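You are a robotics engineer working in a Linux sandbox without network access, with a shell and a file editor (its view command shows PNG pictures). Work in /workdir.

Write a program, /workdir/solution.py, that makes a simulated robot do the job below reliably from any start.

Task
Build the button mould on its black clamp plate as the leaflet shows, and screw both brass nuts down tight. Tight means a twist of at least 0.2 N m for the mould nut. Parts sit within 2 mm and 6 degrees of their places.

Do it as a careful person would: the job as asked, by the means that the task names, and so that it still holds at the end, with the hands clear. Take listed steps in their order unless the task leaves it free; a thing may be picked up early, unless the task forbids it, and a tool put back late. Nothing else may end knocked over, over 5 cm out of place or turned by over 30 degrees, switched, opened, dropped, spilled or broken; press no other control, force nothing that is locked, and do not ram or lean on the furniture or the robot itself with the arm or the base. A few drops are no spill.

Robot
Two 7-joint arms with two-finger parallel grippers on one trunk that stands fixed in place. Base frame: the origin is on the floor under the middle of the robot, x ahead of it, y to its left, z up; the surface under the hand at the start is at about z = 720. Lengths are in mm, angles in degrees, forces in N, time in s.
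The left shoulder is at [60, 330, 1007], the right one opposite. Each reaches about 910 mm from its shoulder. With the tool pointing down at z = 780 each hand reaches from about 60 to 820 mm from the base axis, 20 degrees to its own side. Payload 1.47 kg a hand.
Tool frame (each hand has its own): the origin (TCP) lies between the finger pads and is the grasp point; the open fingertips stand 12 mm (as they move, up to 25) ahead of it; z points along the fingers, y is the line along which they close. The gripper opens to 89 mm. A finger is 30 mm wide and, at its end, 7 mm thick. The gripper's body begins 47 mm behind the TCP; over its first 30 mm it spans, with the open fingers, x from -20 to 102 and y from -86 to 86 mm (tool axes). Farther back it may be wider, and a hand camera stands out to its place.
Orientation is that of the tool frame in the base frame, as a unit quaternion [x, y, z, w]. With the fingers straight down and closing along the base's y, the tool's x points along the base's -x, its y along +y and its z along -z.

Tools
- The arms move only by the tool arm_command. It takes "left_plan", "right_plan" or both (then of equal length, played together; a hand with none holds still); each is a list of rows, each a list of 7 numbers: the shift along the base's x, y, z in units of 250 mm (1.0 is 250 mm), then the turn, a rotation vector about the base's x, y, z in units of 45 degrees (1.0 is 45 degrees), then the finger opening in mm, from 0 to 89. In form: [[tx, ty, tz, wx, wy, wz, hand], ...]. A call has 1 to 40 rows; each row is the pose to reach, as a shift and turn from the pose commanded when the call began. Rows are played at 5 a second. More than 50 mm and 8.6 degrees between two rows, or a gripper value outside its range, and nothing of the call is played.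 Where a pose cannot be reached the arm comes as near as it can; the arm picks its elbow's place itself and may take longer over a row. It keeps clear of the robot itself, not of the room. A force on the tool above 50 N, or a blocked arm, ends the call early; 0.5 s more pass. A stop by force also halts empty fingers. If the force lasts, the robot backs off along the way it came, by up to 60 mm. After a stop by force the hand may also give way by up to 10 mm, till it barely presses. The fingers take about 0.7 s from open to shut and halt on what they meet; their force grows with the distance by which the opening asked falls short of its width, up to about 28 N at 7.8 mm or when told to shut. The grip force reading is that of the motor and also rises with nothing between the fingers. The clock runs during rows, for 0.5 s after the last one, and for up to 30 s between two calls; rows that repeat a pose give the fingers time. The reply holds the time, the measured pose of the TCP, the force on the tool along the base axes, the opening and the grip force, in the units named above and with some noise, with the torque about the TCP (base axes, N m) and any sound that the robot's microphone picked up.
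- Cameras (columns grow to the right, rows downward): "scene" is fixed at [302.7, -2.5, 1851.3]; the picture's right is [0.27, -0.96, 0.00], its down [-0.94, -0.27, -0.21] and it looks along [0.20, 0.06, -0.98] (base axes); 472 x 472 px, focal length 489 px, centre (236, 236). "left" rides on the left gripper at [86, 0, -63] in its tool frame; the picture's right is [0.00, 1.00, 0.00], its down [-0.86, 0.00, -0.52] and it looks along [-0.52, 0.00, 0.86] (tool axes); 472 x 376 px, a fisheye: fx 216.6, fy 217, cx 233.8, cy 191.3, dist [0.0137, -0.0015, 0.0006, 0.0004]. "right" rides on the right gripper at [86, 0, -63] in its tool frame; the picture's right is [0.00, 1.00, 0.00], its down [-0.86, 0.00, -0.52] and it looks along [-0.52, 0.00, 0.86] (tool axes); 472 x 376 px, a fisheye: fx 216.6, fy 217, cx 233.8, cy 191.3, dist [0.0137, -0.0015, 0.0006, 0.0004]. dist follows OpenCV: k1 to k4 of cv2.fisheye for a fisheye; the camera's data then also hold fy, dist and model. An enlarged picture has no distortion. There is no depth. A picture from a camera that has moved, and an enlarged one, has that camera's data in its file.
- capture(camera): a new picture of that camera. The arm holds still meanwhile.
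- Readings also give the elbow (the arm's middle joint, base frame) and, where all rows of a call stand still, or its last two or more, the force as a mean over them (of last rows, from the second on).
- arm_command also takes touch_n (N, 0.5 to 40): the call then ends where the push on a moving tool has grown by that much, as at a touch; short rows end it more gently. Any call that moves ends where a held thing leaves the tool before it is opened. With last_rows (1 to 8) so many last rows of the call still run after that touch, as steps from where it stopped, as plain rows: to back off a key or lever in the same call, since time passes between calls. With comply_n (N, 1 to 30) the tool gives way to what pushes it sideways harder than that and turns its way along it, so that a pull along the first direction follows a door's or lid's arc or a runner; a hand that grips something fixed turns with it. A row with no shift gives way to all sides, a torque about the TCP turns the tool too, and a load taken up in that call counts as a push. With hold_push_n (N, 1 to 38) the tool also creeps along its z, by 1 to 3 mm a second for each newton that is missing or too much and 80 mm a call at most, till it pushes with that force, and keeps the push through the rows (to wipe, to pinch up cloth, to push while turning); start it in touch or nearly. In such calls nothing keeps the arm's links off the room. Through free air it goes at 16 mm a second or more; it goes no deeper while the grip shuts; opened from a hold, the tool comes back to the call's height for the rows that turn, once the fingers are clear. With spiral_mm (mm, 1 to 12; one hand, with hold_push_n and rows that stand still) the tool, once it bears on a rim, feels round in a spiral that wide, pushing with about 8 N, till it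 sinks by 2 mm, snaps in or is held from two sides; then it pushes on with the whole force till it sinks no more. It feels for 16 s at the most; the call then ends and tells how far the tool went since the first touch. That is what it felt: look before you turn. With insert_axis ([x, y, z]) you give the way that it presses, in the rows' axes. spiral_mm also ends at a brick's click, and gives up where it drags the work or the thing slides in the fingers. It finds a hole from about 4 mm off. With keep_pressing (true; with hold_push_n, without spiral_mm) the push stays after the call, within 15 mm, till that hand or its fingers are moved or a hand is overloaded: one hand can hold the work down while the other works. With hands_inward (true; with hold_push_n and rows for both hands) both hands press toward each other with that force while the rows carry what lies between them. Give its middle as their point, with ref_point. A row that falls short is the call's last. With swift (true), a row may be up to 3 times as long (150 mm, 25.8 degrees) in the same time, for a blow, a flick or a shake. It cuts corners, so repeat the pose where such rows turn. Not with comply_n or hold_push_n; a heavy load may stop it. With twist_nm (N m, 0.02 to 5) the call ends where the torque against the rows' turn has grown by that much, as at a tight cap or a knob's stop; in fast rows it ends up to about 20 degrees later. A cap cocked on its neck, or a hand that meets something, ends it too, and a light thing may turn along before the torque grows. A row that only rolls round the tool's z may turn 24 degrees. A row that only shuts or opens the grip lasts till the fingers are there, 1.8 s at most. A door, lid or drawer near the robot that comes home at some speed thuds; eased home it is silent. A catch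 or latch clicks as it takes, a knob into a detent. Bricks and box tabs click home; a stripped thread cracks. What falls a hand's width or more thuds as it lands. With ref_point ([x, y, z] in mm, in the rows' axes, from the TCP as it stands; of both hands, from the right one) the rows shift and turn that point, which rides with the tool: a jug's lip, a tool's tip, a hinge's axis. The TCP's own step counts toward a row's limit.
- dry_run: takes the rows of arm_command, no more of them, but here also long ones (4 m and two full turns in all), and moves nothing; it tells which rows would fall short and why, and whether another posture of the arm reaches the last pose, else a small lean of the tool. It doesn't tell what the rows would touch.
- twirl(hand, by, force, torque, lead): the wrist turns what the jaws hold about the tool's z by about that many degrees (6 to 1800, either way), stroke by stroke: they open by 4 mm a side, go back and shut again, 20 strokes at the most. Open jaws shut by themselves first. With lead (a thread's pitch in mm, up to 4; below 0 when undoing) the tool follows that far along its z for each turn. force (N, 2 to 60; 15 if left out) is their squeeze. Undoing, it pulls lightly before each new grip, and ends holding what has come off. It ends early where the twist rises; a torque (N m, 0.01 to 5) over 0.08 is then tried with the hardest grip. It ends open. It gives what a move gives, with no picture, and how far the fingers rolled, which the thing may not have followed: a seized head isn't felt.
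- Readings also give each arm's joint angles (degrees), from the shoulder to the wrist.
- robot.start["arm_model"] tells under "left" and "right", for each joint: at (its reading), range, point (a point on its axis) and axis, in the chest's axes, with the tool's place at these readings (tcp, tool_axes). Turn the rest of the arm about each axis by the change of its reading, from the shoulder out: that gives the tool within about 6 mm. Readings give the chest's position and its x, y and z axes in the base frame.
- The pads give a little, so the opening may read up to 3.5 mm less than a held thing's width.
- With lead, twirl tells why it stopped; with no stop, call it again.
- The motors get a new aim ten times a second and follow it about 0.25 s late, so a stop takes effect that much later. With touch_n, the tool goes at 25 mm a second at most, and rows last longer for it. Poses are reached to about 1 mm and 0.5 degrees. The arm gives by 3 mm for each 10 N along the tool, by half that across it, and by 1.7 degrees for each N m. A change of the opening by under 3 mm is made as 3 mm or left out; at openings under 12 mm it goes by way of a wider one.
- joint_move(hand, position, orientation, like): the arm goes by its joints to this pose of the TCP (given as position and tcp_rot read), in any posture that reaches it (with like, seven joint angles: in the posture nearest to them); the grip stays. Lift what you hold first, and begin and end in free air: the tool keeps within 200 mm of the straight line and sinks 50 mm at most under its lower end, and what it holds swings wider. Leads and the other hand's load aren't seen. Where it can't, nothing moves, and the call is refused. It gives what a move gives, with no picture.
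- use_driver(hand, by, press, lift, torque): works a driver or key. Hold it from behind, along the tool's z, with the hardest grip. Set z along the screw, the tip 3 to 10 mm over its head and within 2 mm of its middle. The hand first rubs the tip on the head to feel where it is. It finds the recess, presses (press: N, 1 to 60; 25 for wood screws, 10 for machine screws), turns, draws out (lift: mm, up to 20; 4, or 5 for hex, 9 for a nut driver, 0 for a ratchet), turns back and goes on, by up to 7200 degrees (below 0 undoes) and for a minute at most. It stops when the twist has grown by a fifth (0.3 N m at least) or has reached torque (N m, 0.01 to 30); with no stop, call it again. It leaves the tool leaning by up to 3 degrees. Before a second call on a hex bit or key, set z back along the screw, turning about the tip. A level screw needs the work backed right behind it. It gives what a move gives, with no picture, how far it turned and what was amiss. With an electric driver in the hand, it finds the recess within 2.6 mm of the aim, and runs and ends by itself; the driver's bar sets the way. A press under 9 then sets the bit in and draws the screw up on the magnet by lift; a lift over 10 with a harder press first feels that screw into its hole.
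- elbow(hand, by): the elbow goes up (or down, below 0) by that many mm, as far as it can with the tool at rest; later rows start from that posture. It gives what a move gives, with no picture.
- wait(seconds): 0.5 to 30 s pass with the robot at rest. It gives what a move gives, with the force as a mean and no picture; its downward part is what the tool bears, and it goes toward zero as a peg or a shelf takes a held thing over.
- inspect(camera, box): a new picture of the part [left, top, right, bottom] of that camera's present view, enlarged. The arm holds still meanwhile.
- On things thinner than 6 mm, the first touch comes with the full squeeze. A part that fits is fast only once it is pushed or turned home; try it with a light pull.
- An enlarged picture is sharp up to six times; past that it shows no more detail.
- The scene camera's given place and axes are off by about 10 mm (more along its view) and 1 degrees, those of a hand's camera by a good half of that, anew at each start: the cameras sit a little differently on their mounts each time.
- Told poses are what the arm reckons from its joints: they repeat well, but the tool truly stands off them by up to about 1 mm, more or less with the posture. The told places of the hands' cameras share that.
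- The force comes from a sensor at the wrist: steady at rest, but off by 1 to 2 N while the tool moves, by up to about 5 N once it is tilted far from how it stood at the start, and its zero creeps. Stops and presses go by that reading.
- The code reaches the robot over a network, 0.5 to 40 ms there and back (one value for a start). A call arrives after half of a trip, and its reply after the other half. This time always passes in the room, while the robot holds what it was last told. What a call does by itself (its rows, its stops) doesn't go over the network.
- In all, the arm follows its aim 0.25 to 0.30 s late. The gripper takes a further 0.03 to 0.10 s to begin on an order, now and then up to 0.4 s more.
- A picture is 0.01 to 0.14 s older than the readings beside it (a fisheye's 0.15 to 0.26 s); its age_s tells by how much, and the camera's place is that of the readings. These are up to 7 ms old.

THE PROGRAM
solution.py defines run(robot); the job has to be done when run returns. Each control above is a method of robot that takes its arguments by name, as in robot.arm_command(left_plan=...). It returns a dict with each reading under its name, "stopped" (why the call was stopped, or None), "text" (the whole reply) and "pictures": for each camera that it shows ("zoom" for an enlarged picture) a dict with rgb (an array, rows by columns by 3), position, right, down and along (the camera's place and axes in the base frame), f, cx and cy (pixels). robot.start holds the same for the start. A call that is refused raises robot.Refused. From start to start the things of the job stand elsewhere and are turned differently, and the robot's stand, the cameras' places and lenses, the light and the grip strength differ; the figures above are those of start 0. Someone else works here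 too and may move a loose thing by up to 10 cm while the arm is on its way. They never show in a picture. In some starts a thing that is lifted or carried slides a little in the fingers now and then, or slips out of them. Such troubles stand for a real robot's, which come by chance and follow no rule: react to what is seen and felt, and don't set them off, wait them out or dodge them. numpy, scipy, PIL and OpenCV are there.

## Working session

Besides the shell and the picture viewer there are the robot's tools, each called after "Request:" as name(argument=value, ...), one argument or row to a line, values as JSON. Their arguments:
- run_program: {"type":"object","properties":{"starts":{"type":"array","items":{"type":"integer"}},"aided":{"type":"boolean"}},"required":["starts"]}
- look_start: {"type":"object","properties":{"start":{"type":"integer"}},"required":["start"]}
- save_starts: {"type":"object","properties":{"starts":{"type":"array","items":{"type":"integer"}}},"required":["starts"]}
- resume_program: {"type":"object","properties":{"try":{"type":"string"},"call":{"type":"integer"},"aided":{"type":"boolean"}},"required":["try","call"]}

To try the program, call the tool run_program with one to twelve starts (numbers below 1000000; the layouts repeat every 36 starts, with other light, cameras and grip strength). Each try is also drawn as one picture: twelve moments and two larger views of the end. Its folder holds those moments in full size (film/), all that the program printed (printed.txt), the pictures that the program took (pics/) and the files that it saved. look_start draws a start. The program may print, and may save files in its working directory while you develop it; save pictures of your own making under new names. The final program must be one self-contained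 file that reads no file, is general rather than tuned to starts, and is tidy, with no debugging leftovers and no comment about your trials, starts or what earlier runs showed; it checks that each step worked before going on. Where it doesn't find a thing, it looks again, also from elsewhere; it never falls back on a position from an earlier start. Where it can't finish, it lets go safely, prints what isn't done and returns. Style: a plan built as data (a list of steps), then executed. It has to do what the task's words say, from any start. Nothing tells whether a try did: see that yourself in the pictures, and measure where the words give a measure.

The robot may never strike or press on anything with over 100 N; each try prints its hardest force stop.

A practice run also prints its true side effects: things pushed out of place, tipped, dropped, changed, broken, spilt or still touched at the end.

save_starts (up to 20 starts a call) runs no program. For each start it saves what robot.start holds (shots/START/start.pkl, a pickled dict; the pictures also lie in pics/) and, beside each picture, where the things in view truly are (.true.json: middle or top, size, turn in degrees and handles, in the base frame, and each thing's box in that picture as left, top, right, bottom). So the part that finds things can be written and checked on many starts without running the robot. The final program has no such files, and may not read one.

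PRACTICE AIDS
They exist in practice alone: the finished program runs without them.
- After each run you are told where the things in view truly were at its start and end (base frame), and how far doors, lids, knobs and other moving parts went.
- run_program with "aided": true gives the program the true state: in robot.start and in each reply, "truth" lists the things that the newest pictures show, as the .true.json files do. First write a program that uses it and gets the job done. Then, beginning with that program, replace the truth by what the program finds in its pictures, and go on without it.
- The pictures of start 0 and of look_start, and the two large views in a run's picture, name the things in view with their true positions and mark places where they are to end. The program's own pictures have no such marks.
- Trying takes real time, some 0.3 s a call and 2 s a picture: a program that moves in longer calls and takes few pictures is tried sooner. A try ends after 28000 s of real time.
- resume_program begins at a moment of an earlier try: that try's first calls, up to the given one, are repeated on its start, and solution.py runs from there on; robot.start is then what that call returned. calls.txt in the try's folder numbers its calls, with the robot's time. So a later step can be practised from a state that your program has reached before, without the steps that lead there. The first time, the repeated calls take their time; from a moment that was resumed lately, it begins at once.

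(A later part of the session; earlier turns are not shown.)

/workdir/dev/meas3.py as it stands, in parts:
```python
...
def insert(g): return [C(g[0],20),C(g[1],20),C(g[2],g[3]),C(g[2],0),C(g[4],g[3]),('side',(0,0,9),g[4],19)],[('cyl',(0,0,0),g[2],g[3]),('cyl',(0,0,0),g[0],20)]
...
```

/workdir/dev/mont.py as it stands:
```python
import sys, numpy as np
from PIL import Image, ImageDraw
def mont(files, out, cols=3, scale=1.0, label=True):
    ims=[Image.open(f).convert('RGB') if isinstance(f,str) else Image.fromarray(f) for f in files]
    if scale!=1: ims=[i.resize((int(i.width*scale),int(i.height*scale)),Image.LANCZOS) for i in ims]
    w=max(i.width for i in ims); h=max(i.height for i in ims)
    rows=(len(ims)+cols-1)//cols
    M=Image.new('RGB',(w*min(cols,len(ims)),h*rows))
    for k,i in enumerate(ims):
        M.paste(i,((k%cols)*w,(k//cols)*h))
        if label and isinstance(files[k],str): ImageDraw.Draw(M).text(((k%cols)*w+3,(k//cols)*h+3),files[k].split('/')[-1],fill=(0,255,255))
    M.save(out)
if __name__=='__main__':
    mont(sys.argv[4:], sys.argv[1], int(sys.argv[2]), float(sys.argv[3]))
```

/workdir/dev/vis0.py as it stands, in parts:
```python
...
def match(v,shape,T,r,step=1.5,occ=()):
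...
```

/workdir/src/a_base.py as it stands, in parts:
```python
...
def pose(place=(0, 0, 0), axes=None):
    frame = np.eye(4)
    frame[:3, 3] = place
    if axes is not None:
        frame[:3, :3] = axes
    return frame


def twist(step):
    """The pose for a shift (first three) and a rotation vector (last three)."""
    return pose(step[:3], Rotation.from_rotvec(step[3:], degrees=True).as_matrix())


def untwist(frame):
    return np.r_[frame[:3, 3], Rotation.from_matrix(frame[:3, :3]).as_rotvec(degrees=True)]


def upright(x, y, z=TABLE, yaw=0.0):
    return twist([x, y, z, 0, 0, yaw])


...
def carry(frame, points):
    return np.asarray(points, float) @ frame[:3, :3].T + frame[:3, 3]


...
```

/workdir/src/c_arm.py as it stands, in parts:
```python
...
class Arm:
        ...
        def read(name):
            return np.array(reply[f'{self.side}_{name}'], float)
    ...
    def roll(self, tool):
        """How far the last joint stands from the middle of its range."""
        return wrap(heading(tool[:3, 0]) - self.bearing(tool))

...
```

View /tmp/m.png

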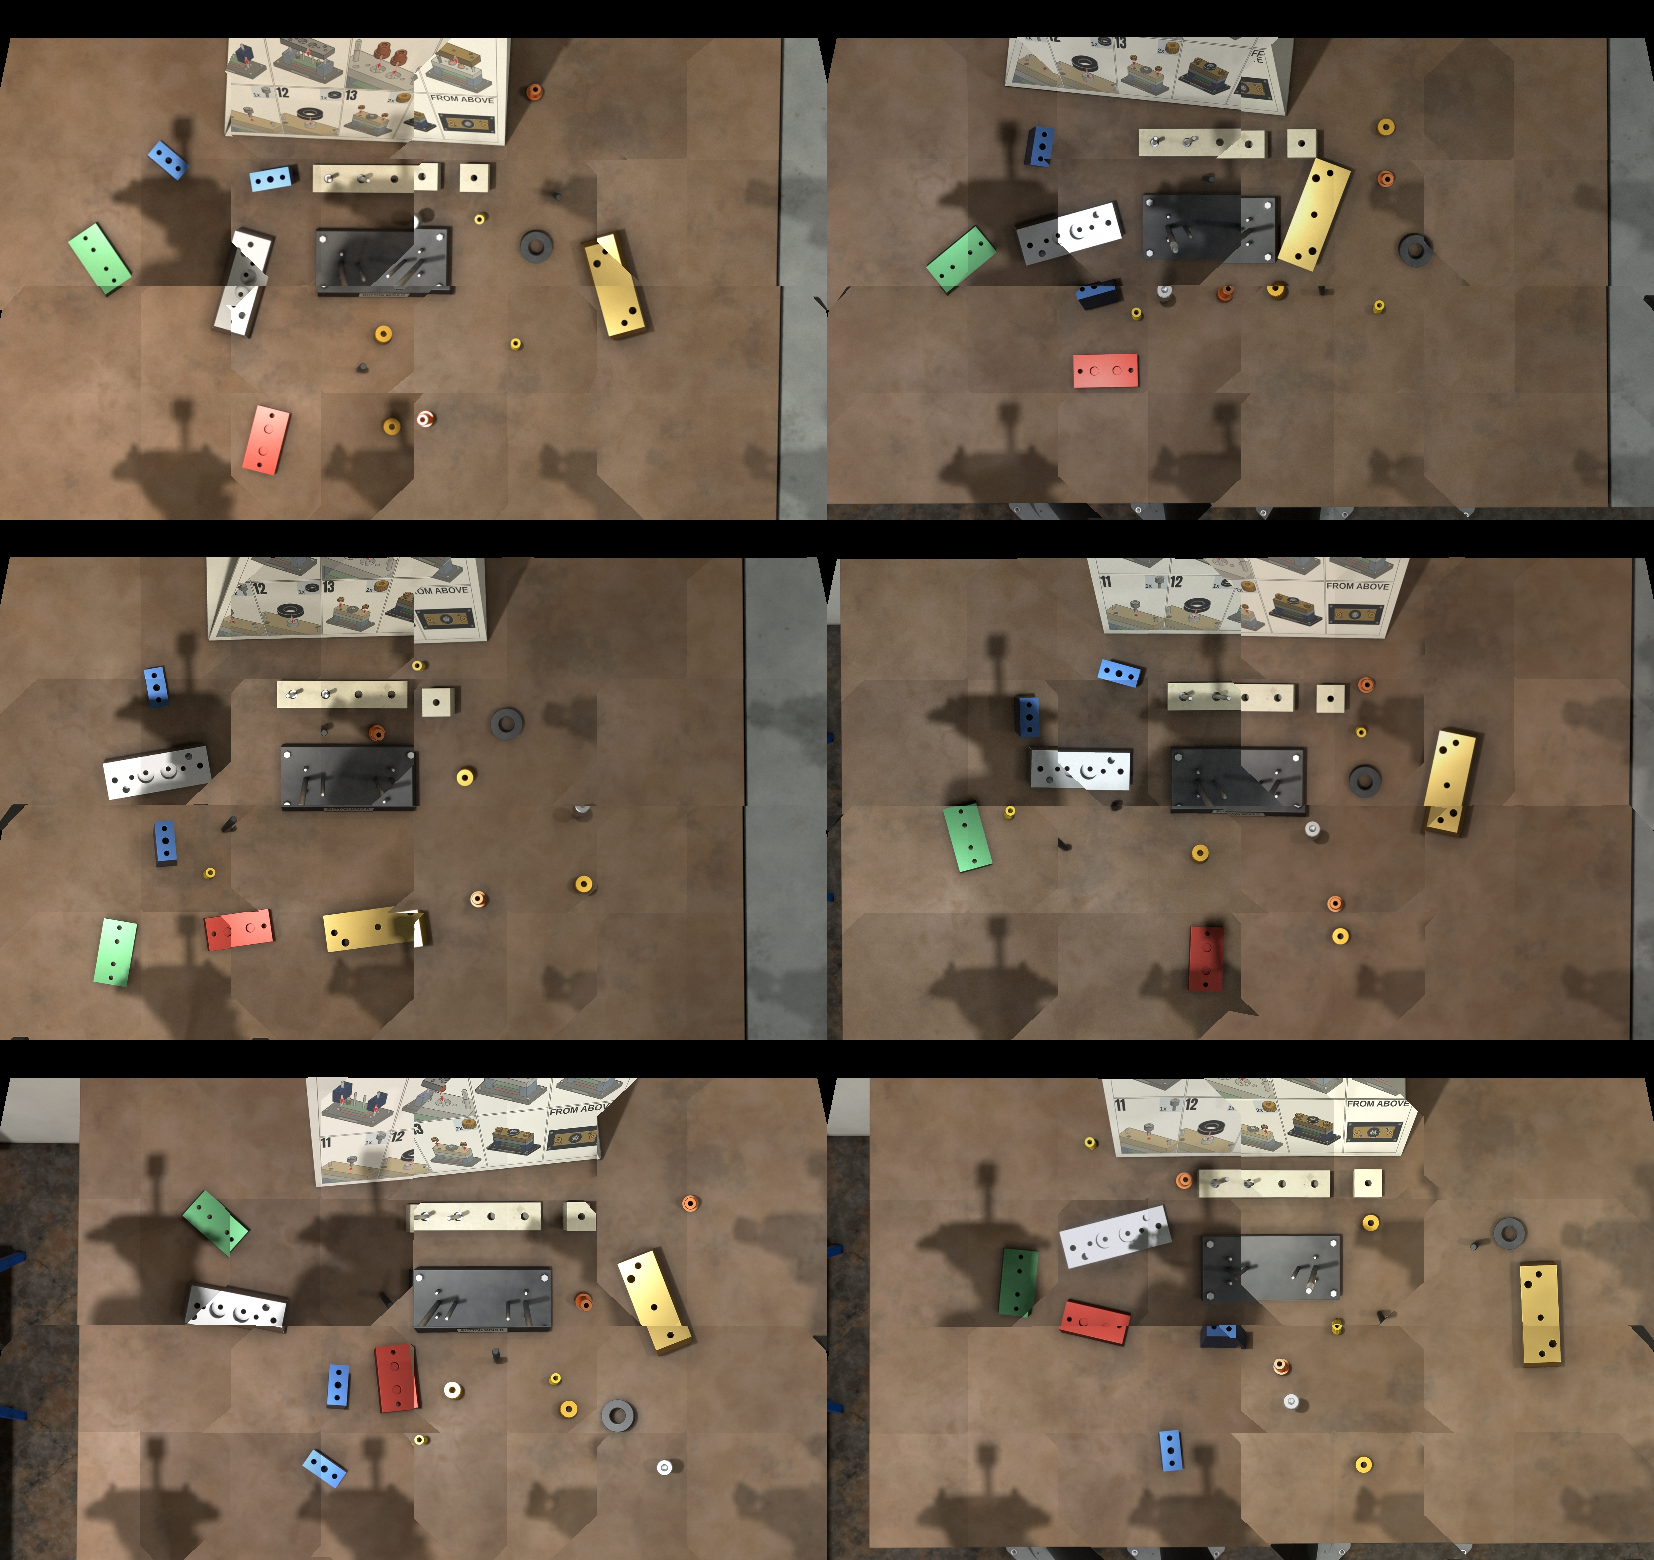

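```bash
cd /workdir && cat > src/b_shapes.py <<'E'


# ------------------------------------------------------------------------------------ shapes

@dataclass
class Solid:
    """A box, or a drum round its z, given by its middle and its half sizes."""
    frame: np.ndarray
    half: np.ndarray
    drum: bool = False

    def moved(self, frame):
        return Solid(frame @ self.frame, self.half, self.drum)

    def hides(self, eye, points, margin):
        back = inv(self.frame)
        start, half = carry(back, points), self.half + margin
        way = carry(back, eye) - start
        way[np.abs(way) < 1e-9] = 1e-9
        ends = np.sort([(-half - start) / way, (half - start) / way], axis=0)
        if self.drum:
            length = (way[:, :2] ** 2).sum(1)
            middle = -(start * way)[:, :2].sum(1) / length
            chord = middle ** 2 - ((start[:, :2] ** 2).sum(1) - half[0] ** 2) / length
            ends[:, :, 0] = ends[:, :, 1] = middle + np.sqrt(np.maximum(chord, 0)) * [[-1], [1]]
        return np.maximum(ends[0].max(1), 0) < np.minimum(ends[1].min(1), 1)

    def distance(self, points):
        local = np.abs(carry(inv(self.frame), points))
        if self.drum:
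            local[:, 0], local[:, 1] = norm(local[:, :2], axis=1), 0
        out = local - self.half
        return norm(np.maximum(out, 0), axis=1) + np.minimum(out.max(1), 0)

    def skin(self):
        step = max(3.0, self.half.max() / 25)
        grid = np.stack(np.meshgrid(*(np.linspace(-1, 1, int(2 * h / step) + 2) for h in self.half)), -1)
        grid = grid[np.abs(grid).max(-1) > 0.999]
        if self.drum:
            flat = grid[:, :2]
            flat *= np.abs(flat).max(1, keepdims=True) / np.maximum(norm(flat, axis=1, keepdims=True), 1e-9)
        return carry(self.frame, grid * self.half)

    def sides(self, eye):
        """The two lines that bound a drum as this eye sees it."""
        seen, (radius, _, high) = carry(inv(self.frame), eye), self.half
        if norm(seen[:2]) < 1.5 * radius:
            return np.zeros((0, 2, 3))
        angles = np.arctan2(seen[1], seen[0]) + np.array([1, -1]) * np.arccos(radius / norm(seen[:2]))
        return np.vstack([stroke(*carry(self.frame, [(x, y, -high), (x, y, high)]))
                          for x, y in radius * np.c_[np.cos(angles), np.sin(angles)]])


def stroke(start, end):
    """Points along a straight edge, each with the edge's direction."""
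    way = np.subtract(end, start)
    count = int(np.clip(norm(way) / 1.5, 2, 60))
    points = start + (np.arange(count)[:, None] + 0.5) / count * way
    return np.stack([points, np.tile(way / norm(way), (count, 1))], 1)


def between(low, high):
    return Solid(pose(np.add(low, high) / 2), np.abs(np.subtract(high, low)) / 2)


@dataclass
class Shape:
    """Edges to look for and solids that are in the way. The origin is under the middle."""
    edges: np.ndarray = field(default_factory=lambda: np.zeros((0, 2, 3)))
    solids: tuple = ()

    def __add__(self, other):
        return Shape(np.vstack([self.edges, other.edges]), self.solids + other.solids)

    def moved(self, frame):
        edges = self.edges @ frame[:3, :3].T
        edges[:, 0] += frame[:3, 3]
        return Shape(edges, tuple(solid.moved(frame) for solid in self.solids))

    def at(self, *places):
        return sum((self.moved(pose((*place, 0)[:3])) for place in places), Shape())

    def paired(self, x, y=0):
        return self.at((x, y), (-x, -y))

    def hides(self, eye, points, margin):
        hidden = np.zeros(len(points), bool)
        for solid in self.solids:
            hidden |= solid.hides(eye, points, margin)
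        return hidden

    def distance(self, points):
        return np.min([solid.distance(points) for solid in self.solids], axis=0)

    def skin(self):
        return np.vstack([solid.skin() for solid in self.solids])

    def visible(self, eye):
        edges = np.vstack([self.edges, *(solid.sides(eye) for solid in self.solids if solid.drum)])
        return edges[~self.hides(eye, edges[:, 0], -0.25)]


def circle(radius, z):
    angles = np.linspace(0, 2 * np.pi, max(20, int(4 * radius)), endpoint=False)
    out = np.c_[np.cos(angles), np.sin(angles), 0 * angles]
    return Shape(np.stack([radius * out + (0, 0, z), np.cross((0, 0, 1), out)], 1))


def polygon(corners):
    corners = np.array(corners, float)
    return Shape(np.vstack([stroke(a, b) for a, b in zip(corners, np.roll(corners, 1, 0))]))


def rectangle(length, width, z):
    return polygon([(a * length / 2, b * width / 2, z) for a, b in ((1, 1), (1, -1), (-1, -1), (-1, 1))])


def block(length, width, height, bevel=0.0):
    return rectangle(length - 2 * bevel, width - 2 * bevel, height) + Shape(
        solids=(between((-length / 2, -width / 2, 0), (length / 2, width / 2, height)),))


def drum(radius, low, high):
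    return Shape(solids=(Solid(pose((0, 0, (low + high) / 2)), np.array([radius, radius, (high - low) / 2]), True),))


def post(radius, low, high, chamfer):
    return drum(radius, low, high - chamfer) + circle(radius - chamfer, high)


def fingertip(opening):
    """How far the fingertips stand ahead of the TCP."""
    return np.sqrt(55 ** 2 - (opening / 2 - 9.035) ** 2) - 30.04


def hand(opening):
    """The gripper with its camera, in the tool frame."""
    boxes = [((-20, -50, -62), (20, 50, -47)), ((-30, -54, -100), (30, 54, -62)),
             ((-38, -50, -220), (38, 50, -100)), ((-52, -18, -122), (-30, 18, -80)),
             ((30, -10, -130), (60, 10, -90)), ((55, -10, -105), (80, 10, -68))]
    tip = fingertip(opening)
    for side in (1, -1):
        for wide, inner, outer, back, front in ((15, 0, 7, -38, 0), (10, 7, 14, -20, -4), (12, 7, 20, -38, -20),
                                                (16, 0, 27, -58, -38), (8, 22, 44, -85, -48)):
            boxes.append(((-wide, side * (opening / 2 + inner), tip + back),
                          (wide, side * (opening / 2 + outer), tip + front)))
    boxes.append(((74, -13, -95), (112, 13, -55)))
    return Shape(solids=tuple(between(low, high) for low, high in boxes))
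E
cat > src/d_vision.py <<'E'


# ------------------------------------------------------------------------------------ vision

OPPONENTS = np.array([[.577, .577, .577], [1.06, -1.06, 0], [.5, .5, -1]], np.float32)
CLEAR_EDGE = 0.06


class View:
    """An enlarged picture from a hand's camera."""

    def __init__(self, picture, arm):
        left, _, right = np.linalg.svd(np.array([picture[k] for k in ('right', 'down', 'along')]).T)
        self.told, self.arm = pose(picture['position'], left @ right), arm
        self.tool = self.told @ inv(CAMERA)
        self.fingers = Shape(solids=hand(arm.opening).moved(self.tool).solids[6:-1])
        self.focal, self.centre = picture['f'], np.array([picture['cx'], picture['cy']]) - 0.5
        self.rgb = picture['rgb']
        self.size = np.array(self.rgb.shape[1::-1])

    @property
    def camera(self):
        return self.told @ self.arm.mount

    def smooth(self):
        return cv2.GaussianBlur(self.rgb.astype(np.float32), (0, 0), 0.8)

    def pixels(self, points):
        """Where points, given in the camera's frame, fall."""
        return self.centre + self.focal * points[..., :2] / np.maximum(points[..., 2:], 1)

    def shows(self, points, border=3):
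        pixels = self.pixels(carry(inv(self.camera), points))
        return ((pixels > border) & (pixels < self.size - 1 - border)).all(-1)

    def clear(self, points, hiding):
        """Which of these points are in the picture with nothing before them."""
        clear = self.shows(points)
        clear[clear] = ~(self.fingers + hiding).hides(self.camera[:3, 3], points[clear], 0.7)
        return clear


def sample(image, pixels):
    pixels = pixels.astype(np.float32)
    return cv2.remap(image, pixels[..., 0], pixels[..., 1], cv2.INTER_LINEAR, borderMode=cv2.BORDER_REPLICATE)


def nearest_edges(image, pixels, normals, radius):
    """For each pixel, how far along its normal the best edge lies, and that edge's contrast."""
    step = max(1.0, radius / 8)
    count = int(np.ceil(radius / step))
    offsets = np.arange(-count - 2, count + 3) * step
    line = pixels[:, None] + offsets[:, None] * normals[:, None]
    along = normals[:, None, ::-1] * (1, -1)
    profile = np.mean([sample(image, line + aside * along) for aside in (-2, 0, 2)], axis=0)
    contrast = norm((profile[:, 2:] - profile[:, :-2]) @ OPPONENTS.T, axis=2) / (profile[:, 1:-1].mean(2) + 30)
    before, here, after = contrast[:, :-2], contrast[:, 1:-1], contrast[:, 2:]
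    peaks = np.where((here >= before) & (here > after), here, 0)
    best = (np.arange(len(pixels)), (np.sqrt(peaks) * np.exp(-(offsets[2:-2] / radius) ** 2)).argmax(1))
    bend = np.minimum(before[best] - 2 * here[best] + after[best], -1e-9)
    nudge = np.clip((before[best] - after[best]) / bend / 2, -0.5, 0.5)
    return offsets[2:-2][best[1]] + nudge * step, peaks[best]


class Match:
    """The edges of a shape that one view shows, and where the picture has them."""

    def __init__(self, view, image, shape, seen, radius, hiding):
        edges = shape.visible(inv(seen)[:3, 3])
        edges = edges[view.clear(carry(view.camera @ seen, edges[:, 0]), hiding)]
        self.view, self.points = view, edges[:, 0]
        local = carry(seen, self.points)
        pixels = view.pixels(local)
        along = view.pixels(carry(seen, self.points + 0.1 * edges[:, 1])) - pixels
        self.normals = along[:, ::-1] * (1, -1) / np.maximum(norm(along, axis=1, keepdims=True), 1e-9)
        self.found, self.contrast, self.scale = pixels, np.zeros(0), 1.0
        if len(edges):
            self.scale = view.focal / np.median(local[:, 2])
            offsets, self.contrast = nearest_edges(image, pixels, self.normals, max(2.0, radius * self.scale))
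            self.found = pixels + offsets[:, None] * self.normals

    def misses(self, seen):
        """In mm, across each edge."""
        return ((self.view.pixels(carry(seen, self.points)) - self.found) * self.normals).sum(1) / self.scale


def adjust(views, shape, seen_by, spread, radius, hiding=Shape()):
    """Finds the numbers x for which the shape, posed by seen_by(x) in each view's camera frame,
    lies on the pictures' edges; spread tells how far each may be from 0. Gives x and the share
    of the edges that were met."""
    spread = np.array(spread, float)
    free = np.flatnonzero(spread)
    images = [view.smooth() for view in views]
    x = np.zeros(len(spread))
    for reach in np.geomspace(radius, 0.9, 3 + int(radius)):
        matches = [Match(view, image, shape, seen, reach, hiding)
                   for view, image, seen in zip(views, images, seen_by(x))]
        contrast = np.concatenate([match.contrast for match in matches])
        if len(contrast) < 12:
            return x, 0.0

        def misses(numbers):
            return np.concatenate([match.misses(seen) for match, seen in zip(matches, seen_by(numbers))])
        miss = misses(x)
        slopes = np.array([misses(x + 0.01 * np.eye(len(x))[i]) - miss for i in free]).T / 0.01
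        change = np.zeros(len(free))
        for _ in range(4):
            weight = np.minimum(contrast / 0.2, 1) ** 2 / (1 + ((miss + slopes @ change) / (reach / 4)) ** 2)
            weighed = slopes.T * weight / (0.7 * reach) ** 2
            change = -np.linalg.solve(weighed @ slopes + np.diag(spread[free] ** -2),
                                      weighed @ miss + x[free] / spread[free] ** 2)
        x[free] += change
    return x, float(np.mean((np.abs(misses(x)) < 0.6) & (contrast > CLEAR_EDGE)))


def fit(views, shape, guess, spread, radius, hiding=Shape()):
    """The shape's pose near the guess, and the share of its edges that were met."""
    x, share = adjust(views, shape, lambda x: [inv(view.camera) @ guess @ twist(x) for view in views],
                      spread, radius, hiding)
    return guess @ twist(x), share
E
cat > dev/lib.py <<'E'
import glob,pickle,sys,time
sys.path.insert(0,'/workdir/dev')
from mont import mont
for f in sorted(glob.glob('/workdir/src/*.py')): exec(compile(open(f).read(),f,'exec'))
np.set_printoptions(precision=2,suppress=True,linewidth=170)
class FakeArm:
    def __init__(s,side): s.side=side; s.mount=np.eye(4); s.opening=89.
def load(run):
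    P,T=pickle.load(open(f'/workdir/runs/{run}/pics.pkl','rb'))
    arms={s:FakeArm(s) for s in SIDES}; V=[]
    for p in P:
        a=arms[p.get('side','left')]; a.opening=p.get('opening',89.); v=View(p,a); v.tag=p.get('tag'); V.append(v)
    return V,arms,T
def draw(v,items,scale=1.,hiding=Shape(),color=(0,255,255)):
    im=cv2.resize(v.rgb,None,fx=scale,fy=scale,interpolation=cv2.INTER_CUBIC)
    for sh,T in items:
        e=sh.visible(carry(inv(T),v.camera[:3,3])); X=carry(T,e[:,0]); X=X[v.clear(X,hiding)]
        for u in (v.pixels(carry(inv(v.camera),X))+.5)*scale-.5:
            cv2.circle(im,(int(round(u[0]*8)),int(round(u[1]*8))),5,color,-1,cv2.LINE_AA,3)
    return im
E
cat > dev/m5.py <<'E'
exec(open('/workdir/dev/lib.py').read())
def clamp(H=14,bev=.5,bolt=3.7,stud=90,rod=46,dow=9):
    hexa=polygon([(5.55*np.sin(a),5.55*np.cos(a),H+bolt) for a in np.arange(6)*np.pi/3])
    return (block(200,96,H,bev)+hexa.paired(90,37)+hexa.paired(90,-37)+post(4,H,H+stud,1).paired(63)+post(3,H,H+rod,1.1).paired(38)
        +post(3,H,H+dow,1.15).paired(63,17)+post(3,H,H+dow,1.15).paired(63,-17))
PL={'ejector plate':block(96,50,10)+circle(3.45,10).paired(38)+circle(6.7,10).paired(17),
'retainer plate':block(96,50,10)+circle(3.25,10).paired(38)+circle(3.25,10).paired(17),
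'core plate':block(152,54,18)+circle(4.5,18).paired(63)+circle(3.5,18).paired(38)+circle(12.5,18).paired(17)+circle(5.5,18).paired(49,16),
'cavity plate':block(152,54,22)+circle(4.3,22).paired(63)+circle(5.25,22).paired(49,16)+circle(4.05,22),
'riser block':block(26,54,36)+circle(4.45,36)+circle(3.5,36).paired(0,17)}
if __name__=='__main__':
  for run in ('007_start0','007_start13','008_start2','008_start3','008_start4','008_start6'):
    V,arms,T=load(run)
    pins=[k[1] for k in T if k[0]=='ejector pin']
    M0=upright(pins[0][0]-125,max(p[1] for p in pins)-82,720,90)
    for side,a in arms.items():
        vs=[v for v in V if v.arm is a and v.tag=='calib']; M=M0
        for r in (10,3):
            x,q=adjust(vs,clamp(),lambda x:[inv(v.camera@twist(x[:6]))@M@twist(x[6:]) for v in vs],[6,6,6,1,1,1,5,5,3,.1,.1,1],r)
            a.mount=a.mount@twist(x[:6]); M=M@twist(x[6:])
        print(run,side,untwist(a.mount),untwist(M),round(q,2))
        out=[]
        for k,(n,t) in T.items():
            if t['name'] in PL:
                G=upright(*t['centre'][:2],720,t['yaw']); sv=[v for v in V if v.arm is a and v.tag=='survey' and v.shows(G[:3,3],40)]
                if not sv: continue
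                F,q=fit(sv,PL[t['name']],G,[3,3,5,0,0,2],3); out.append(f"{t['name'][:4]} {len(sv)} {untwist(F)[:3]-G[:3,3]} {q:.2f}")
        print('    ',' | '.join(out))
E
time python3 dev/m5.py
```

```text
007_start0 left [-1.95 -1.57  1.1   0.28 -0.34 -0.58] [610.27  50.82 720.05  -0.16  -0.01  90.05] 0.92
     ejec 2 [-0.08 -0.   -0.1 ] 0.92 | reta 1 [ 1.21 -1.57  2.8 ] 0.70 | core 4 [ 0.59 -0.11 -0.22] 0.52 | rise 2 [-0.09  0.37  4.35] 0.78 | rise 2 [ 1.71 -0.97  6.1 ] 0.74
007_start0 right [-1.24 -1.91  0.54 -0.06 -0.03 -0.87] [610.26  49.63 720.12  -0.3    0.04  89.76] 0.92
     cavi 4 [ 0.12 -0.86  0.21] 0.79
007_start13 left [-3.22  1.75  0.35  0.2  -0.06  0.13] [660.26  50.45 720.32  -0.28  -0.01  90.1 ] 0.94
     ejec 2 [ 0.32  0.12 -0.34] 0.89 | reta 2 [1.12 0.72 3.26] 0.90 | core 2 [0.84 1.04 0.64] 0.54 | rise 3 [0.46 0.8  0.32] 0.87 | rise 4 [0.31 0.71 0.81] 0.93
007_start13 right [-3.32  0.03  5.73  0.52 -0.2   0.3 ] [660.13  49.7  720.64  -0.29  -0.02  89.89] 0.95
     cavi 1 [ 0.31 -0.63  1.3 ] 0.99
008_start2 left [ 2.51 -0.81  2.7  -0.1   0.26  0.18] [610.07  -0.09 720.66  -0.13  -0.08  90.17] 0.94
     ejec 1 [ 0.76 -0.1   0.12] 0.99 | reta 2 [-0.66  0.18  2.57] 1.00 | core 2 [0.32 0.62 0.87] 0.53 | rise 2 [0.11 0.23 4.88] 0.93 | rise 2 [0.01 0.42 2.18] 0.82
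008_start2 right [ 1.69 -2.86 -3.1  -0.15  0.85 -0.56] [610.75  -0.65 720.16  -0.22   0.07  90.15] 0.93
     ejec 1 [ 0.22 -1.08  0.56] 0.88 | cavi 2 [ 0.71 -1.1   1.05] 0.76
008_start3 left [ 4.88 -1.87  9.14  0.16  0.28 -0.5 ] [610.24 -99.33 719.82  -0.08  -0.07  89.81] 0.92
     ejec 1 [ 0.32  0.42 -0.32] 1.00 | reta 2 [ 0.03 -0.06  0.82] 0.67 | core 2 [1.14 0.9  0.69] 0.57 | rise 2 [0.38 0.94 2.75] 0.98 | rise 2 [-0.02  0.61  2.65] 0.93
008_start3 right [ 0.68 -0.34  7.92 -0.06 -1.02  0.51] [609.28 -99.63 719.61   0.14   0.06  89.43] 0.96
     ejec 1 [ 1.41 -0.8  -0.26] 1.00 | cavi 1 [-0.06  3.35 -0.03] 1.00
008_start4 left [ 9.94 -0.65  6.56  0.42 -0.01  0.17] [659.97 -49.94 720.53  -0.04  -0.04  89.96] 0.93
     ejec 3 [-0.23 -0.42  0.23] 0.91 | reta 2 [ 0.32 -0.47  0.94] 0.81 | core 1 [ 1.07 -0.12  3.29] 0.75 | rise 2 [0.14 0.53 4.28] 0.88 | rise 1 [-0.31  0.13  0.24] 0.98
008_start4 right [-2.19  1.03 -1.87  0.27  0.34  0.54] [660.74 -49.84 720.1   -0.01  -0.03  89.6 ] 0.96
     cavi 1 [ 0.13  1.25 -0.16] 1.00 | rise 1 [ 1.4  -1.6   2.31] 1.00
008_start6 left [ 0.78 -3.29 12.85  0.14  0.19 -0.42] [709.51 -99.69 718.91  -0.24  -0.04  90.31] 0.83
     ejec 1 [ 0.24 -0.78 -1.23] 0.98 | reta 1 [-1.92 -0.91  1.54] 0.91 | core 2 [-0.03 -1.04  0.84] 0.70 | rise 2 [-1.03 -2.23 -0.61] 0.73 | rise 2 [-1.88 -0.29 -0.5 ] 0.92
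008_start6 right [ 3.3   6.14 -2.55 -0.19 -0.24  0.94] [709.27 -99.71 719.86   0.2   -0.46  88.59] 0.84
     ejec 1 [ 3.39 -1.91  0.83] 0.87 | cavi 1 [-1.16 -1.68  1.74] 1.00
real	0m21.076s
user	0m20.988s
sys	0m0.256s
```

```bash
cd /workdir && cat > dev/m6.py <<'E'
exec(open('/workdir/dev/m5.py').read().split("if __name__")[0])
ims=[]
for run in ('007_start0','007_start13','008_start2'):
    V,arms,T=load(run)
    pins=[k[1] for k in T if k[0]=='ejector pin']
    M0=upright(pins[0][0]-125,max(p[1] for p in pins)-82,720,90)
    for side,a in list(arms.items())[:1]:
        vs=[v for v in V if v.arm is a and v.tag=='calib']; M=M0
        for r in (10,3):
            x,q=adjust(vs,clamp(),lambda x:[inv(v.camera@twist(x[:6]))@M@twist(x[6:]) for v in vs],[6,6,6,1,1,1,5,5,.1,.1,.1,1],r)
            a.mount=a.mount@twist(x[:6]); M=M@twist(x[6:])
        for k,(n,t) in T.items():
            if t['name'] in PL:
                G=upright(*t['centre'][:2],720,t['yaw']); sv=[v for v in V if v.arm is a and v.tag=='survey' and v.shows(G[:3,3],40)]
                if not sv: continue
                F,q=fit(sv[:1],PL[t['name']],G,[3,3,0,0,0,2],3)
                v=sv[0]; im=draw(v,[(PL[t['name']],F)],2.5); c=(v.pixels(carry(inv(v.camera),F[:3,3]+[0,0,15]))*2.5).astype(int)
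                im=np.pad(im,((220,220),(220,220),(0,0))); ims.append(im[c[1]:c[1]+440,c[0]:c[0]+440])
mont(ims[:12],'/tmp/m.png',4)
E
python3 dev/m6.py
```

```text
(no output)
```

View /tmp/m.png

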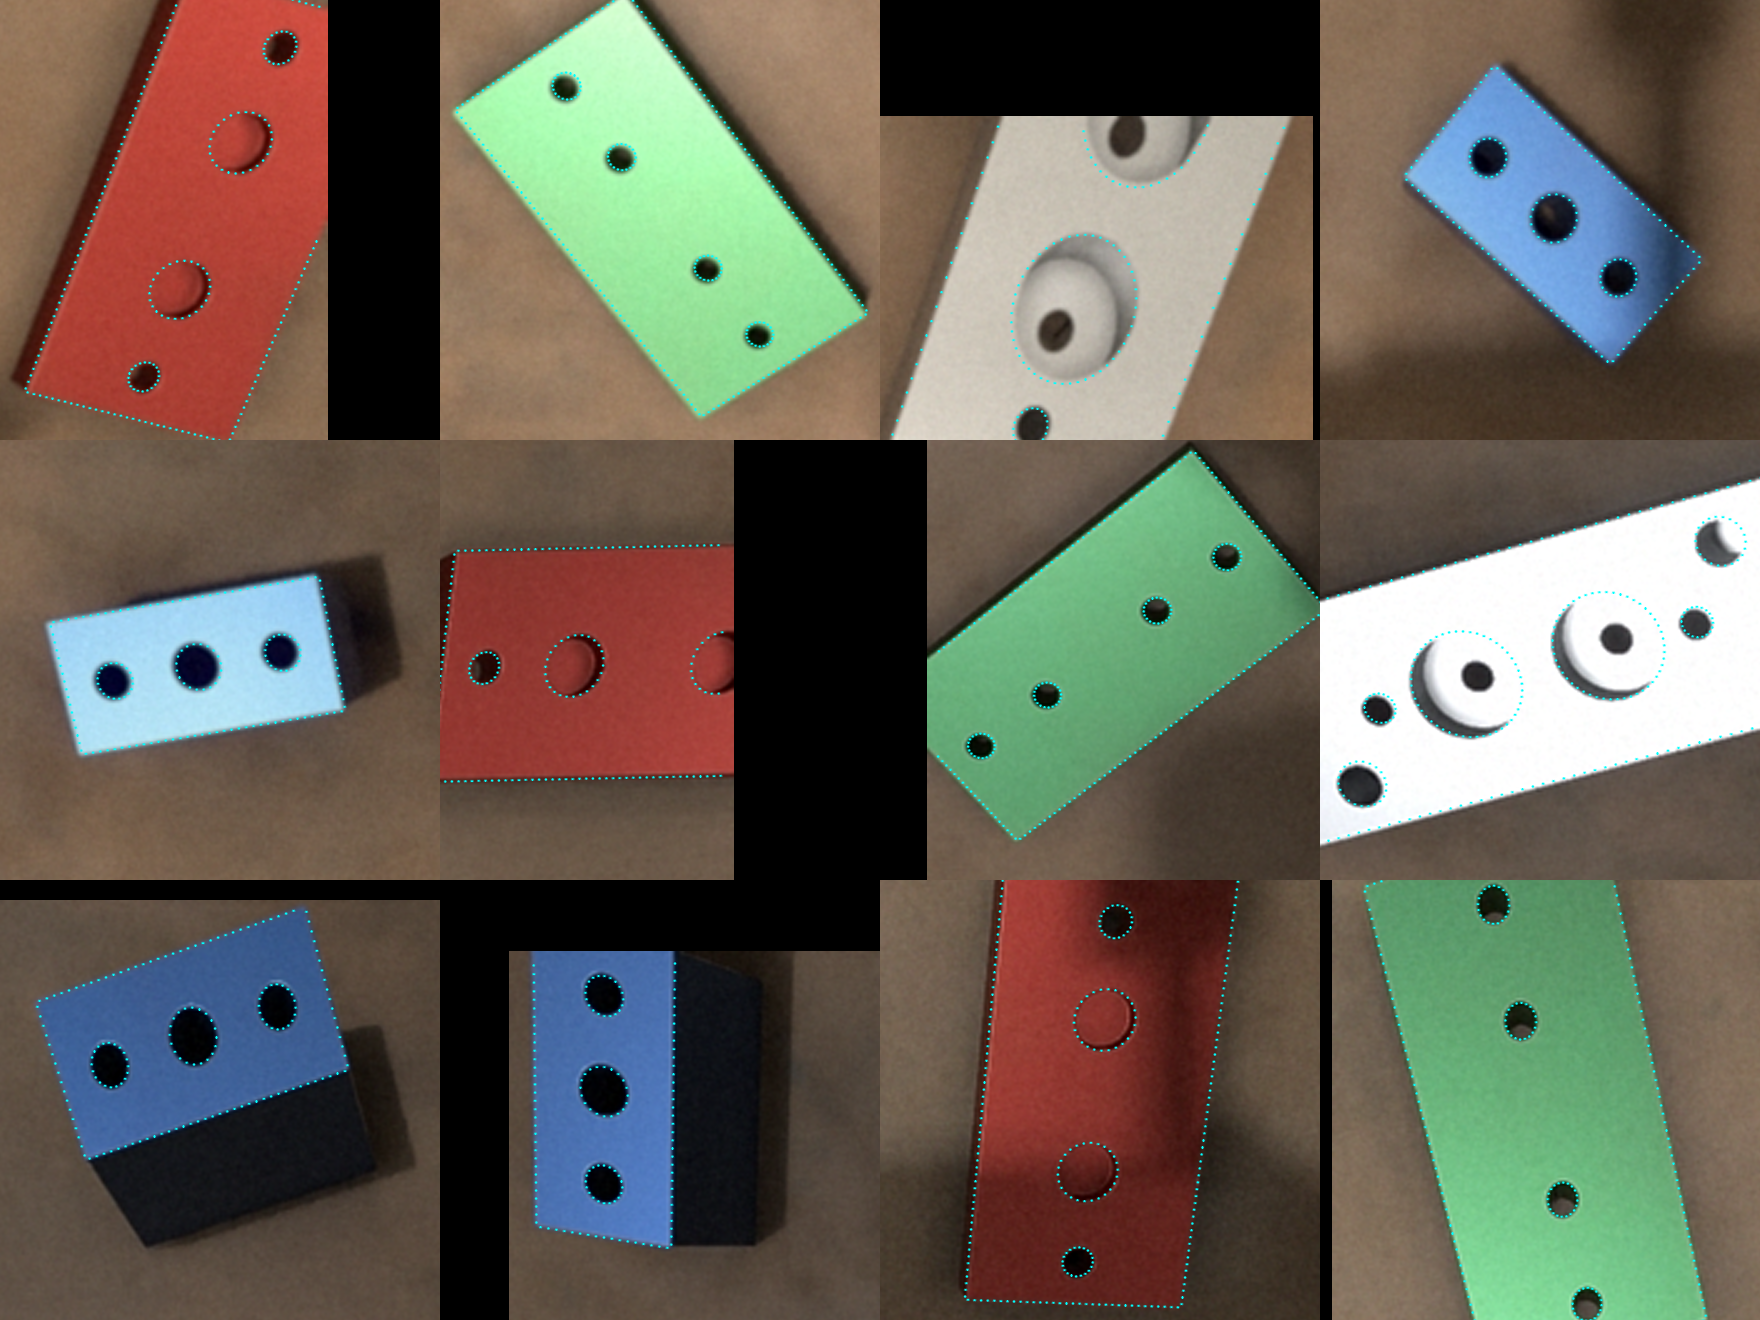

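```bash
cd /workdir && python3 - <<'E'
s=open('src/d_vision.py').read()
old=s[s.index("    contrast = norm((profile"):s.index("class Match")]
new='''    slope = norm((profile[:, 2:] - profile[:, :-2]) @ OPPONENTS.T, axis=2)
    before, here, after = slope[:, :-2], slope[:, 1:-1], slope[:, 2:]
    peaks = np.where((here >= before) & (here > after), here / (profile[:, 2:-2].mean(2) + 30), 0)
    best = (np.arange(len(pixels)), (np.sqrt(peaks) * np.exp(-(offsets[2:-2] / radius) ** 2)).argmax(1))
    bend = np.minimum(before[best] - 2 * here[best] + after[best], -1e-9)
    nudge = np.clip((before[best] - after[best]) / bend / 2, -0.5, 0.5)
    return offsets[2:-2][best[1]] + nudge * step, peaks[best]


'''
open('src/d_vision.py','w').write(s.replace(old,new))
E
sed -i 's/for r in (10,3):/for r in (16,6,3):/' dev/m5.py; time python3 dev/m5.py
```

```text
007_start0 left [-2.06 -1.52  1.17  0.3  -0.28 -0.73] [610.27  50.86 720.13  -0.14  -0.03  90.22] 0.9
     ejec 2 [-0.41 -0.07  0.01] 0.74 | reta 1 [ 0.34 -1.47  1.5 ] 0.98 | core 4 [0.67 0.08 0.33] 0.60 | rise 2 [0.22 0.07 1.16] 1.00 | rise 2 [ 1.28 -0.02  2.09] 1.00
007_start0 right [-1.3  -1.8   0.34 -0.05 -0.01 -0.89] [610.21  49.64 720.35  -0.28   0.03  89.8 ] 0.91
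     cavi 4 [ 0.11 -0.8   0.67] 0.87
007_start13 left [-3.16  1.77  0.32  0.2  -0.09  0.21] [660.27  50.47 720.34  -0.28  -0.05  90.01] 0.93
     ejec 2 [0.2  0.1  0.05] 0.97 | reta 2 [0.27 0.98 1.46] 1.00 | core 2 [0.49 0.84 0.59] 0.87 | rise 3 [0.46 0.65 0.52] 1.00 | rise 4 [0.38 0.65 0.85] 1.00
007_start13 right [-3.31  0.08  5.69  0.54 -0.21  0.29] [660.14  49.71 720.67  -0.29  -0.04  89.9 ] 0.94
     cavi 1 [ 0.1  -0.52  0.21] 1.00
008_start2 left [ 2.52 -0.78  2.66 -0.09  0.27  0.16] [610.07  -0.09 720.72  -0.13  -0.08  90.2 ] 0.93
     ejec 1 [ 0.7  -0.29 -0.24] 1.00 | reta 2 [-0.15  0.24  1.62] 1.00 | core 2 [0.42 0.71 1.92] 0.67 | rise 2 [0.27 0.73 1.73] 1.00 | rise 2 [0.13 0.51 2.5 ] 0.84
008_start2 right [ 1.63 -2.87 -3.18 -0.15  0.87 -0.59] [610.74  -0.67 720.2   -0.23   0.08  90.19] 0.93
     ejec 1 [-0.07 -0.31 -0.31] 0.92 | cavi 2 [ 0.21 -1.07  0.93] 0.81
008_start3 left [ 4.95 -1.8   9.14  0.17  0.24 -0.39] [610.26 -99.35 719.82  -0.11  -0.09  89.69] 0.91
     ejec 1 [ 0.33 -0.04 -0.76] 1.00 | reta 2 [-0.32 -0.42 -0.09] 0.82 | core 2 [1.38 1.55 1.24] 0.56 | rise 2 [0.06 1.01 0.54] 1.00 | rise 2 [0.54 0.37 0.61] 1.00
008_start3 right [ 0.7  -0.32  7.9  -0.05 -1.04  0.6 ] [609.3  -99.62 719.7    0.15   0.04  89.33] 0.94
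     ejec 1 [ 2.05 -0.37 -1.22] 0.98 | cavi 1 [-0.56  3.9  -1.66] 1.00
008_start4 left [10.   -0.6   6.54  0.43 -0.04  0.23] [659.97 -49.93 720.59  -0.04  -0.06  89.91] 0.92
     ejec 3 [-0.14 -0.35  0.66] 0.90 | reta 2 [ 0.5  -0.25  1.41] 0.97 | core 1 [0.88 0.14 2.09] 0.85 | rise 2 [0.1  0.29 1.17] 1.00 | rise 1 [-0.03 -0.36 -0.36] 1.00
008_start4 right [-2.21  1.   -1.78  0.28  0.3   0.78] [660.8  -49.81 720.12   0.    -0.1   89.36] 0.93
     cavi 1 [-0.64  1.61 -1.96] 1.00 | rise 1 [ 2.88 -1.58  0.7 ] 1.00
008_start6 left [ 0.77 -3.31 12.87  0.14  0.2  -0.4 ] [709.5  -99.69 718.98  -0.21  -0.07  90.3 ] 0.83
     ejec 1 [ 0.22 -0.99 -1.2 ] 1.00 | reta 1 [-1.15 -0.79 -0.3 ] 1.00 | core 2 [-0.23 -1.06 -0.06] 0.79 | rise 2 [-0.86 -2.13 -0.38] 0.92 | rise 2 [-1.56 -0.43 -1.17] 0.99
008_start6 right [ 3.22  6.3  -2.62 -0.15 -0.22  0.96] [709.3  -99.72 719.95   0.17  -0.51  88.56] 0.83
     ejec 1 [ 3.26 -2.01  1.78] 0.90 | cavi 1 [-0.67 -1.89  0.29] 0.96
real	0m34.578s
user	0m34.550s
sys	0m0.216s
```

```bash
cd /workdir && cat > dev/m7.py <<'E'
exec(open('/workdir/dev/m5.py').read().split("if __name__")[0])
for run in ('007_start0','008_start3','008_start4','008_start6'):
    V,arms,T=load(run)
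    pins=[k[1] for k in T if k[0]=='ejector pin']
    M0=upright(pins[0][0]-125,max(p[1] for p in pins)-82,720,90)
    for side,a in arms.items():
        vs=[v for v in V if v.arm is a and (v.tag=='calib' or v.shows(carry(M0,clamp().edges[:,0])).mean()>.3)]; M=M0
        for r in (10,3):
            x,q=adjust(vs,clamp(),lambda x:[inv(v.camera@twist(x[:6]))@M@twist(x[6:]) for v in vs],[6,6,6,1,1,1,5,5,.01,.01,.01,1],r)
            a.mount=a.mount@twist(x[:6]); M=M@twist(x[6:])
        print(run,side,len(vs),untwist(a.mount),untwist(M),round(q,2))
        cal=[v for v in vs if v.tag=='calib']
        if run=='008_start6' or run=='008_start3':
          for i in range(0,len(cal),2):
            F,q=fit(cal[i:i+2],clamp(),M,[3,3,3,1,1,2],3); print('     ',untwist(F)-untwist(M0),round(q,2),cal[i].tool[:3,3])
E
time python3 dev/m7.py
```

```text
007_start0 left 14 [-1.94 -2.18  1.23  0.12 -0.41 -0.32] [610.21  50.97 720.    -0.01  -0.01  89.78] 0.89
007_start0 right 13 [-1.07 -2.25  0.86 -0.13 -0.04 -1.06] [610.12  49.86 720.    -0.01  -0.    89.96] 0.92
008_start3 left 13 [ 5.18 -1.57  9.04  0.18 -0.14  0.97] [610.13 -99.41 720.    -0.    -0.    88.27] 0.87
      [ 0.09  0.74  0.44  0.36 -0.02 -1.62] 0.92 [620.22 -82.26 882.36]
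      [ 0.26  0.34  0.62 -0.25  0.01 -1.73] 0.94 [613.22 -40.47 871.92]
      [ 0.26  0.76 -0.05 -0.13 -0.54 -1.67] 0.95 [536.68 -42.91 869.9 ]
      [-0.03  0.37 -0.61 -0.05  0.32 -1.68] 0.93 [583.23 -78.69 879.81]
      [ 0.46  0.57 -0.03 -0.19 -0.12 -1.7 ] 0.95 [ 553.67 -117.31  872.24]
      [-0.26  0.5  -0.73 -0.17 -0.1  -1.61] 0.93 [ 595.5  -114.1   882.45]
008_start3 right 14 [ 0.38  0.04  7.73  0.02 -0.75 -0.23] [609.32 -99.66 720.     0.     0.01  90.23] 0.94
      [-0.54  0.26  0.07 -0.12 -0.09  0.18] 0.98 [608.33 -78.67 882.87]
      [-0.2   0.21 -0.37 -0.34  0.06  0.1 ] 0.95 [559.88 -67.66 872.25]
      [-0.72  0.18 -0.47 -0.1   0.09  0.19] 0.96 [ 523.58 -135.67  869.97]
      [-1.    0.14 -0.48  0.11  0.15  0.16] 0.98 [ 577.79 -113.39  879.99]
      [-0.75  0.64  0.23 -0.02  0.14  0.33] 0.96 [ 596.89 -157.17  872.58]
      [-0.61  0.41 -0.14  0.04  0.31  0.03] 0.97 [ 624.38 -115.83  882.81]
008_start4 left 13 [ 9.84 -0.93  6.89  0.38  0.    0.27] [659.97 -49.99 720.     0.    -0.01  89.87] 0.92
008_start4 right 14 [-2.64  0.98 -1.65  0.29  0.57  0.12] [660.72 -49.8  720.    -0.01  -0.01  90.09] 0.92
008_start6 left 13 [ 1.51 -3.   12.23  0.12 -0.04 -0.21] [709.15 -99.88 720.    -0.    -0.01  90.05] 0.79
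      [-1.11  0.04  0.56  0.3   0.14  0.03] 0.96 [651.97 -38.08 883.49]
      [-1.79  0.17 -0.25 -0.01  0.19 -0.05] 0.91 [691.27 -29.84 872.38]
      [-0.77  0.68 -0.58 -0.16  0.22 -0.08] 0.94 [632.6  -48.33 870.17]
      [-0.91 -0.1  -0.86 -0.3   0.25  0.06] 0.93 [655.72 -64.15 880.07]
      [-0.64  0.07 -0.69 -0.38  0.08  0.02] 0.94 [ 637.94 -110.55  872.36]
      [-0.53 -0.09 -0.52 -0.05 -0.04  0.  ] 0.93 [630.01 -70.89 882.57]
008_start6 right 15 [ 3.19  4.5  -3.32 -0.58  0.34 -0.76] [709.39 -99.67 720.    -0.01  -0.01  90.4 ] 0.78
      [ 0.66  0.5   1.   -0.18 -0.31  0.38] 0.96 [709.55 -79.06 883.66]
      [-0.5   0.6   0.24 -0.25  0.07  0.42] 0.94 [660.63 -65.67 872.33]
      [-0.6  -0.54  0.48 -0.04 -0.03  0.37] 0.97 [ 622.12 -131.54  870.31]
      [-0.28 -0.45  0.41  0.02  0.05  0.38] 0.97 [ 676.49 -112.31  880.35]
      [-0.66  0.36  0.23 -0.19  0.1   0.41] 0.94 [ 693.69 -157.24  872.69]
      [-0.72  0.49 -0.18 -0.13  0.19  0.33] 0.95 [ 722.95 -117.22  882.97]
real	0m17.524s
user	0m17.489s
sys	0m0.224s
```

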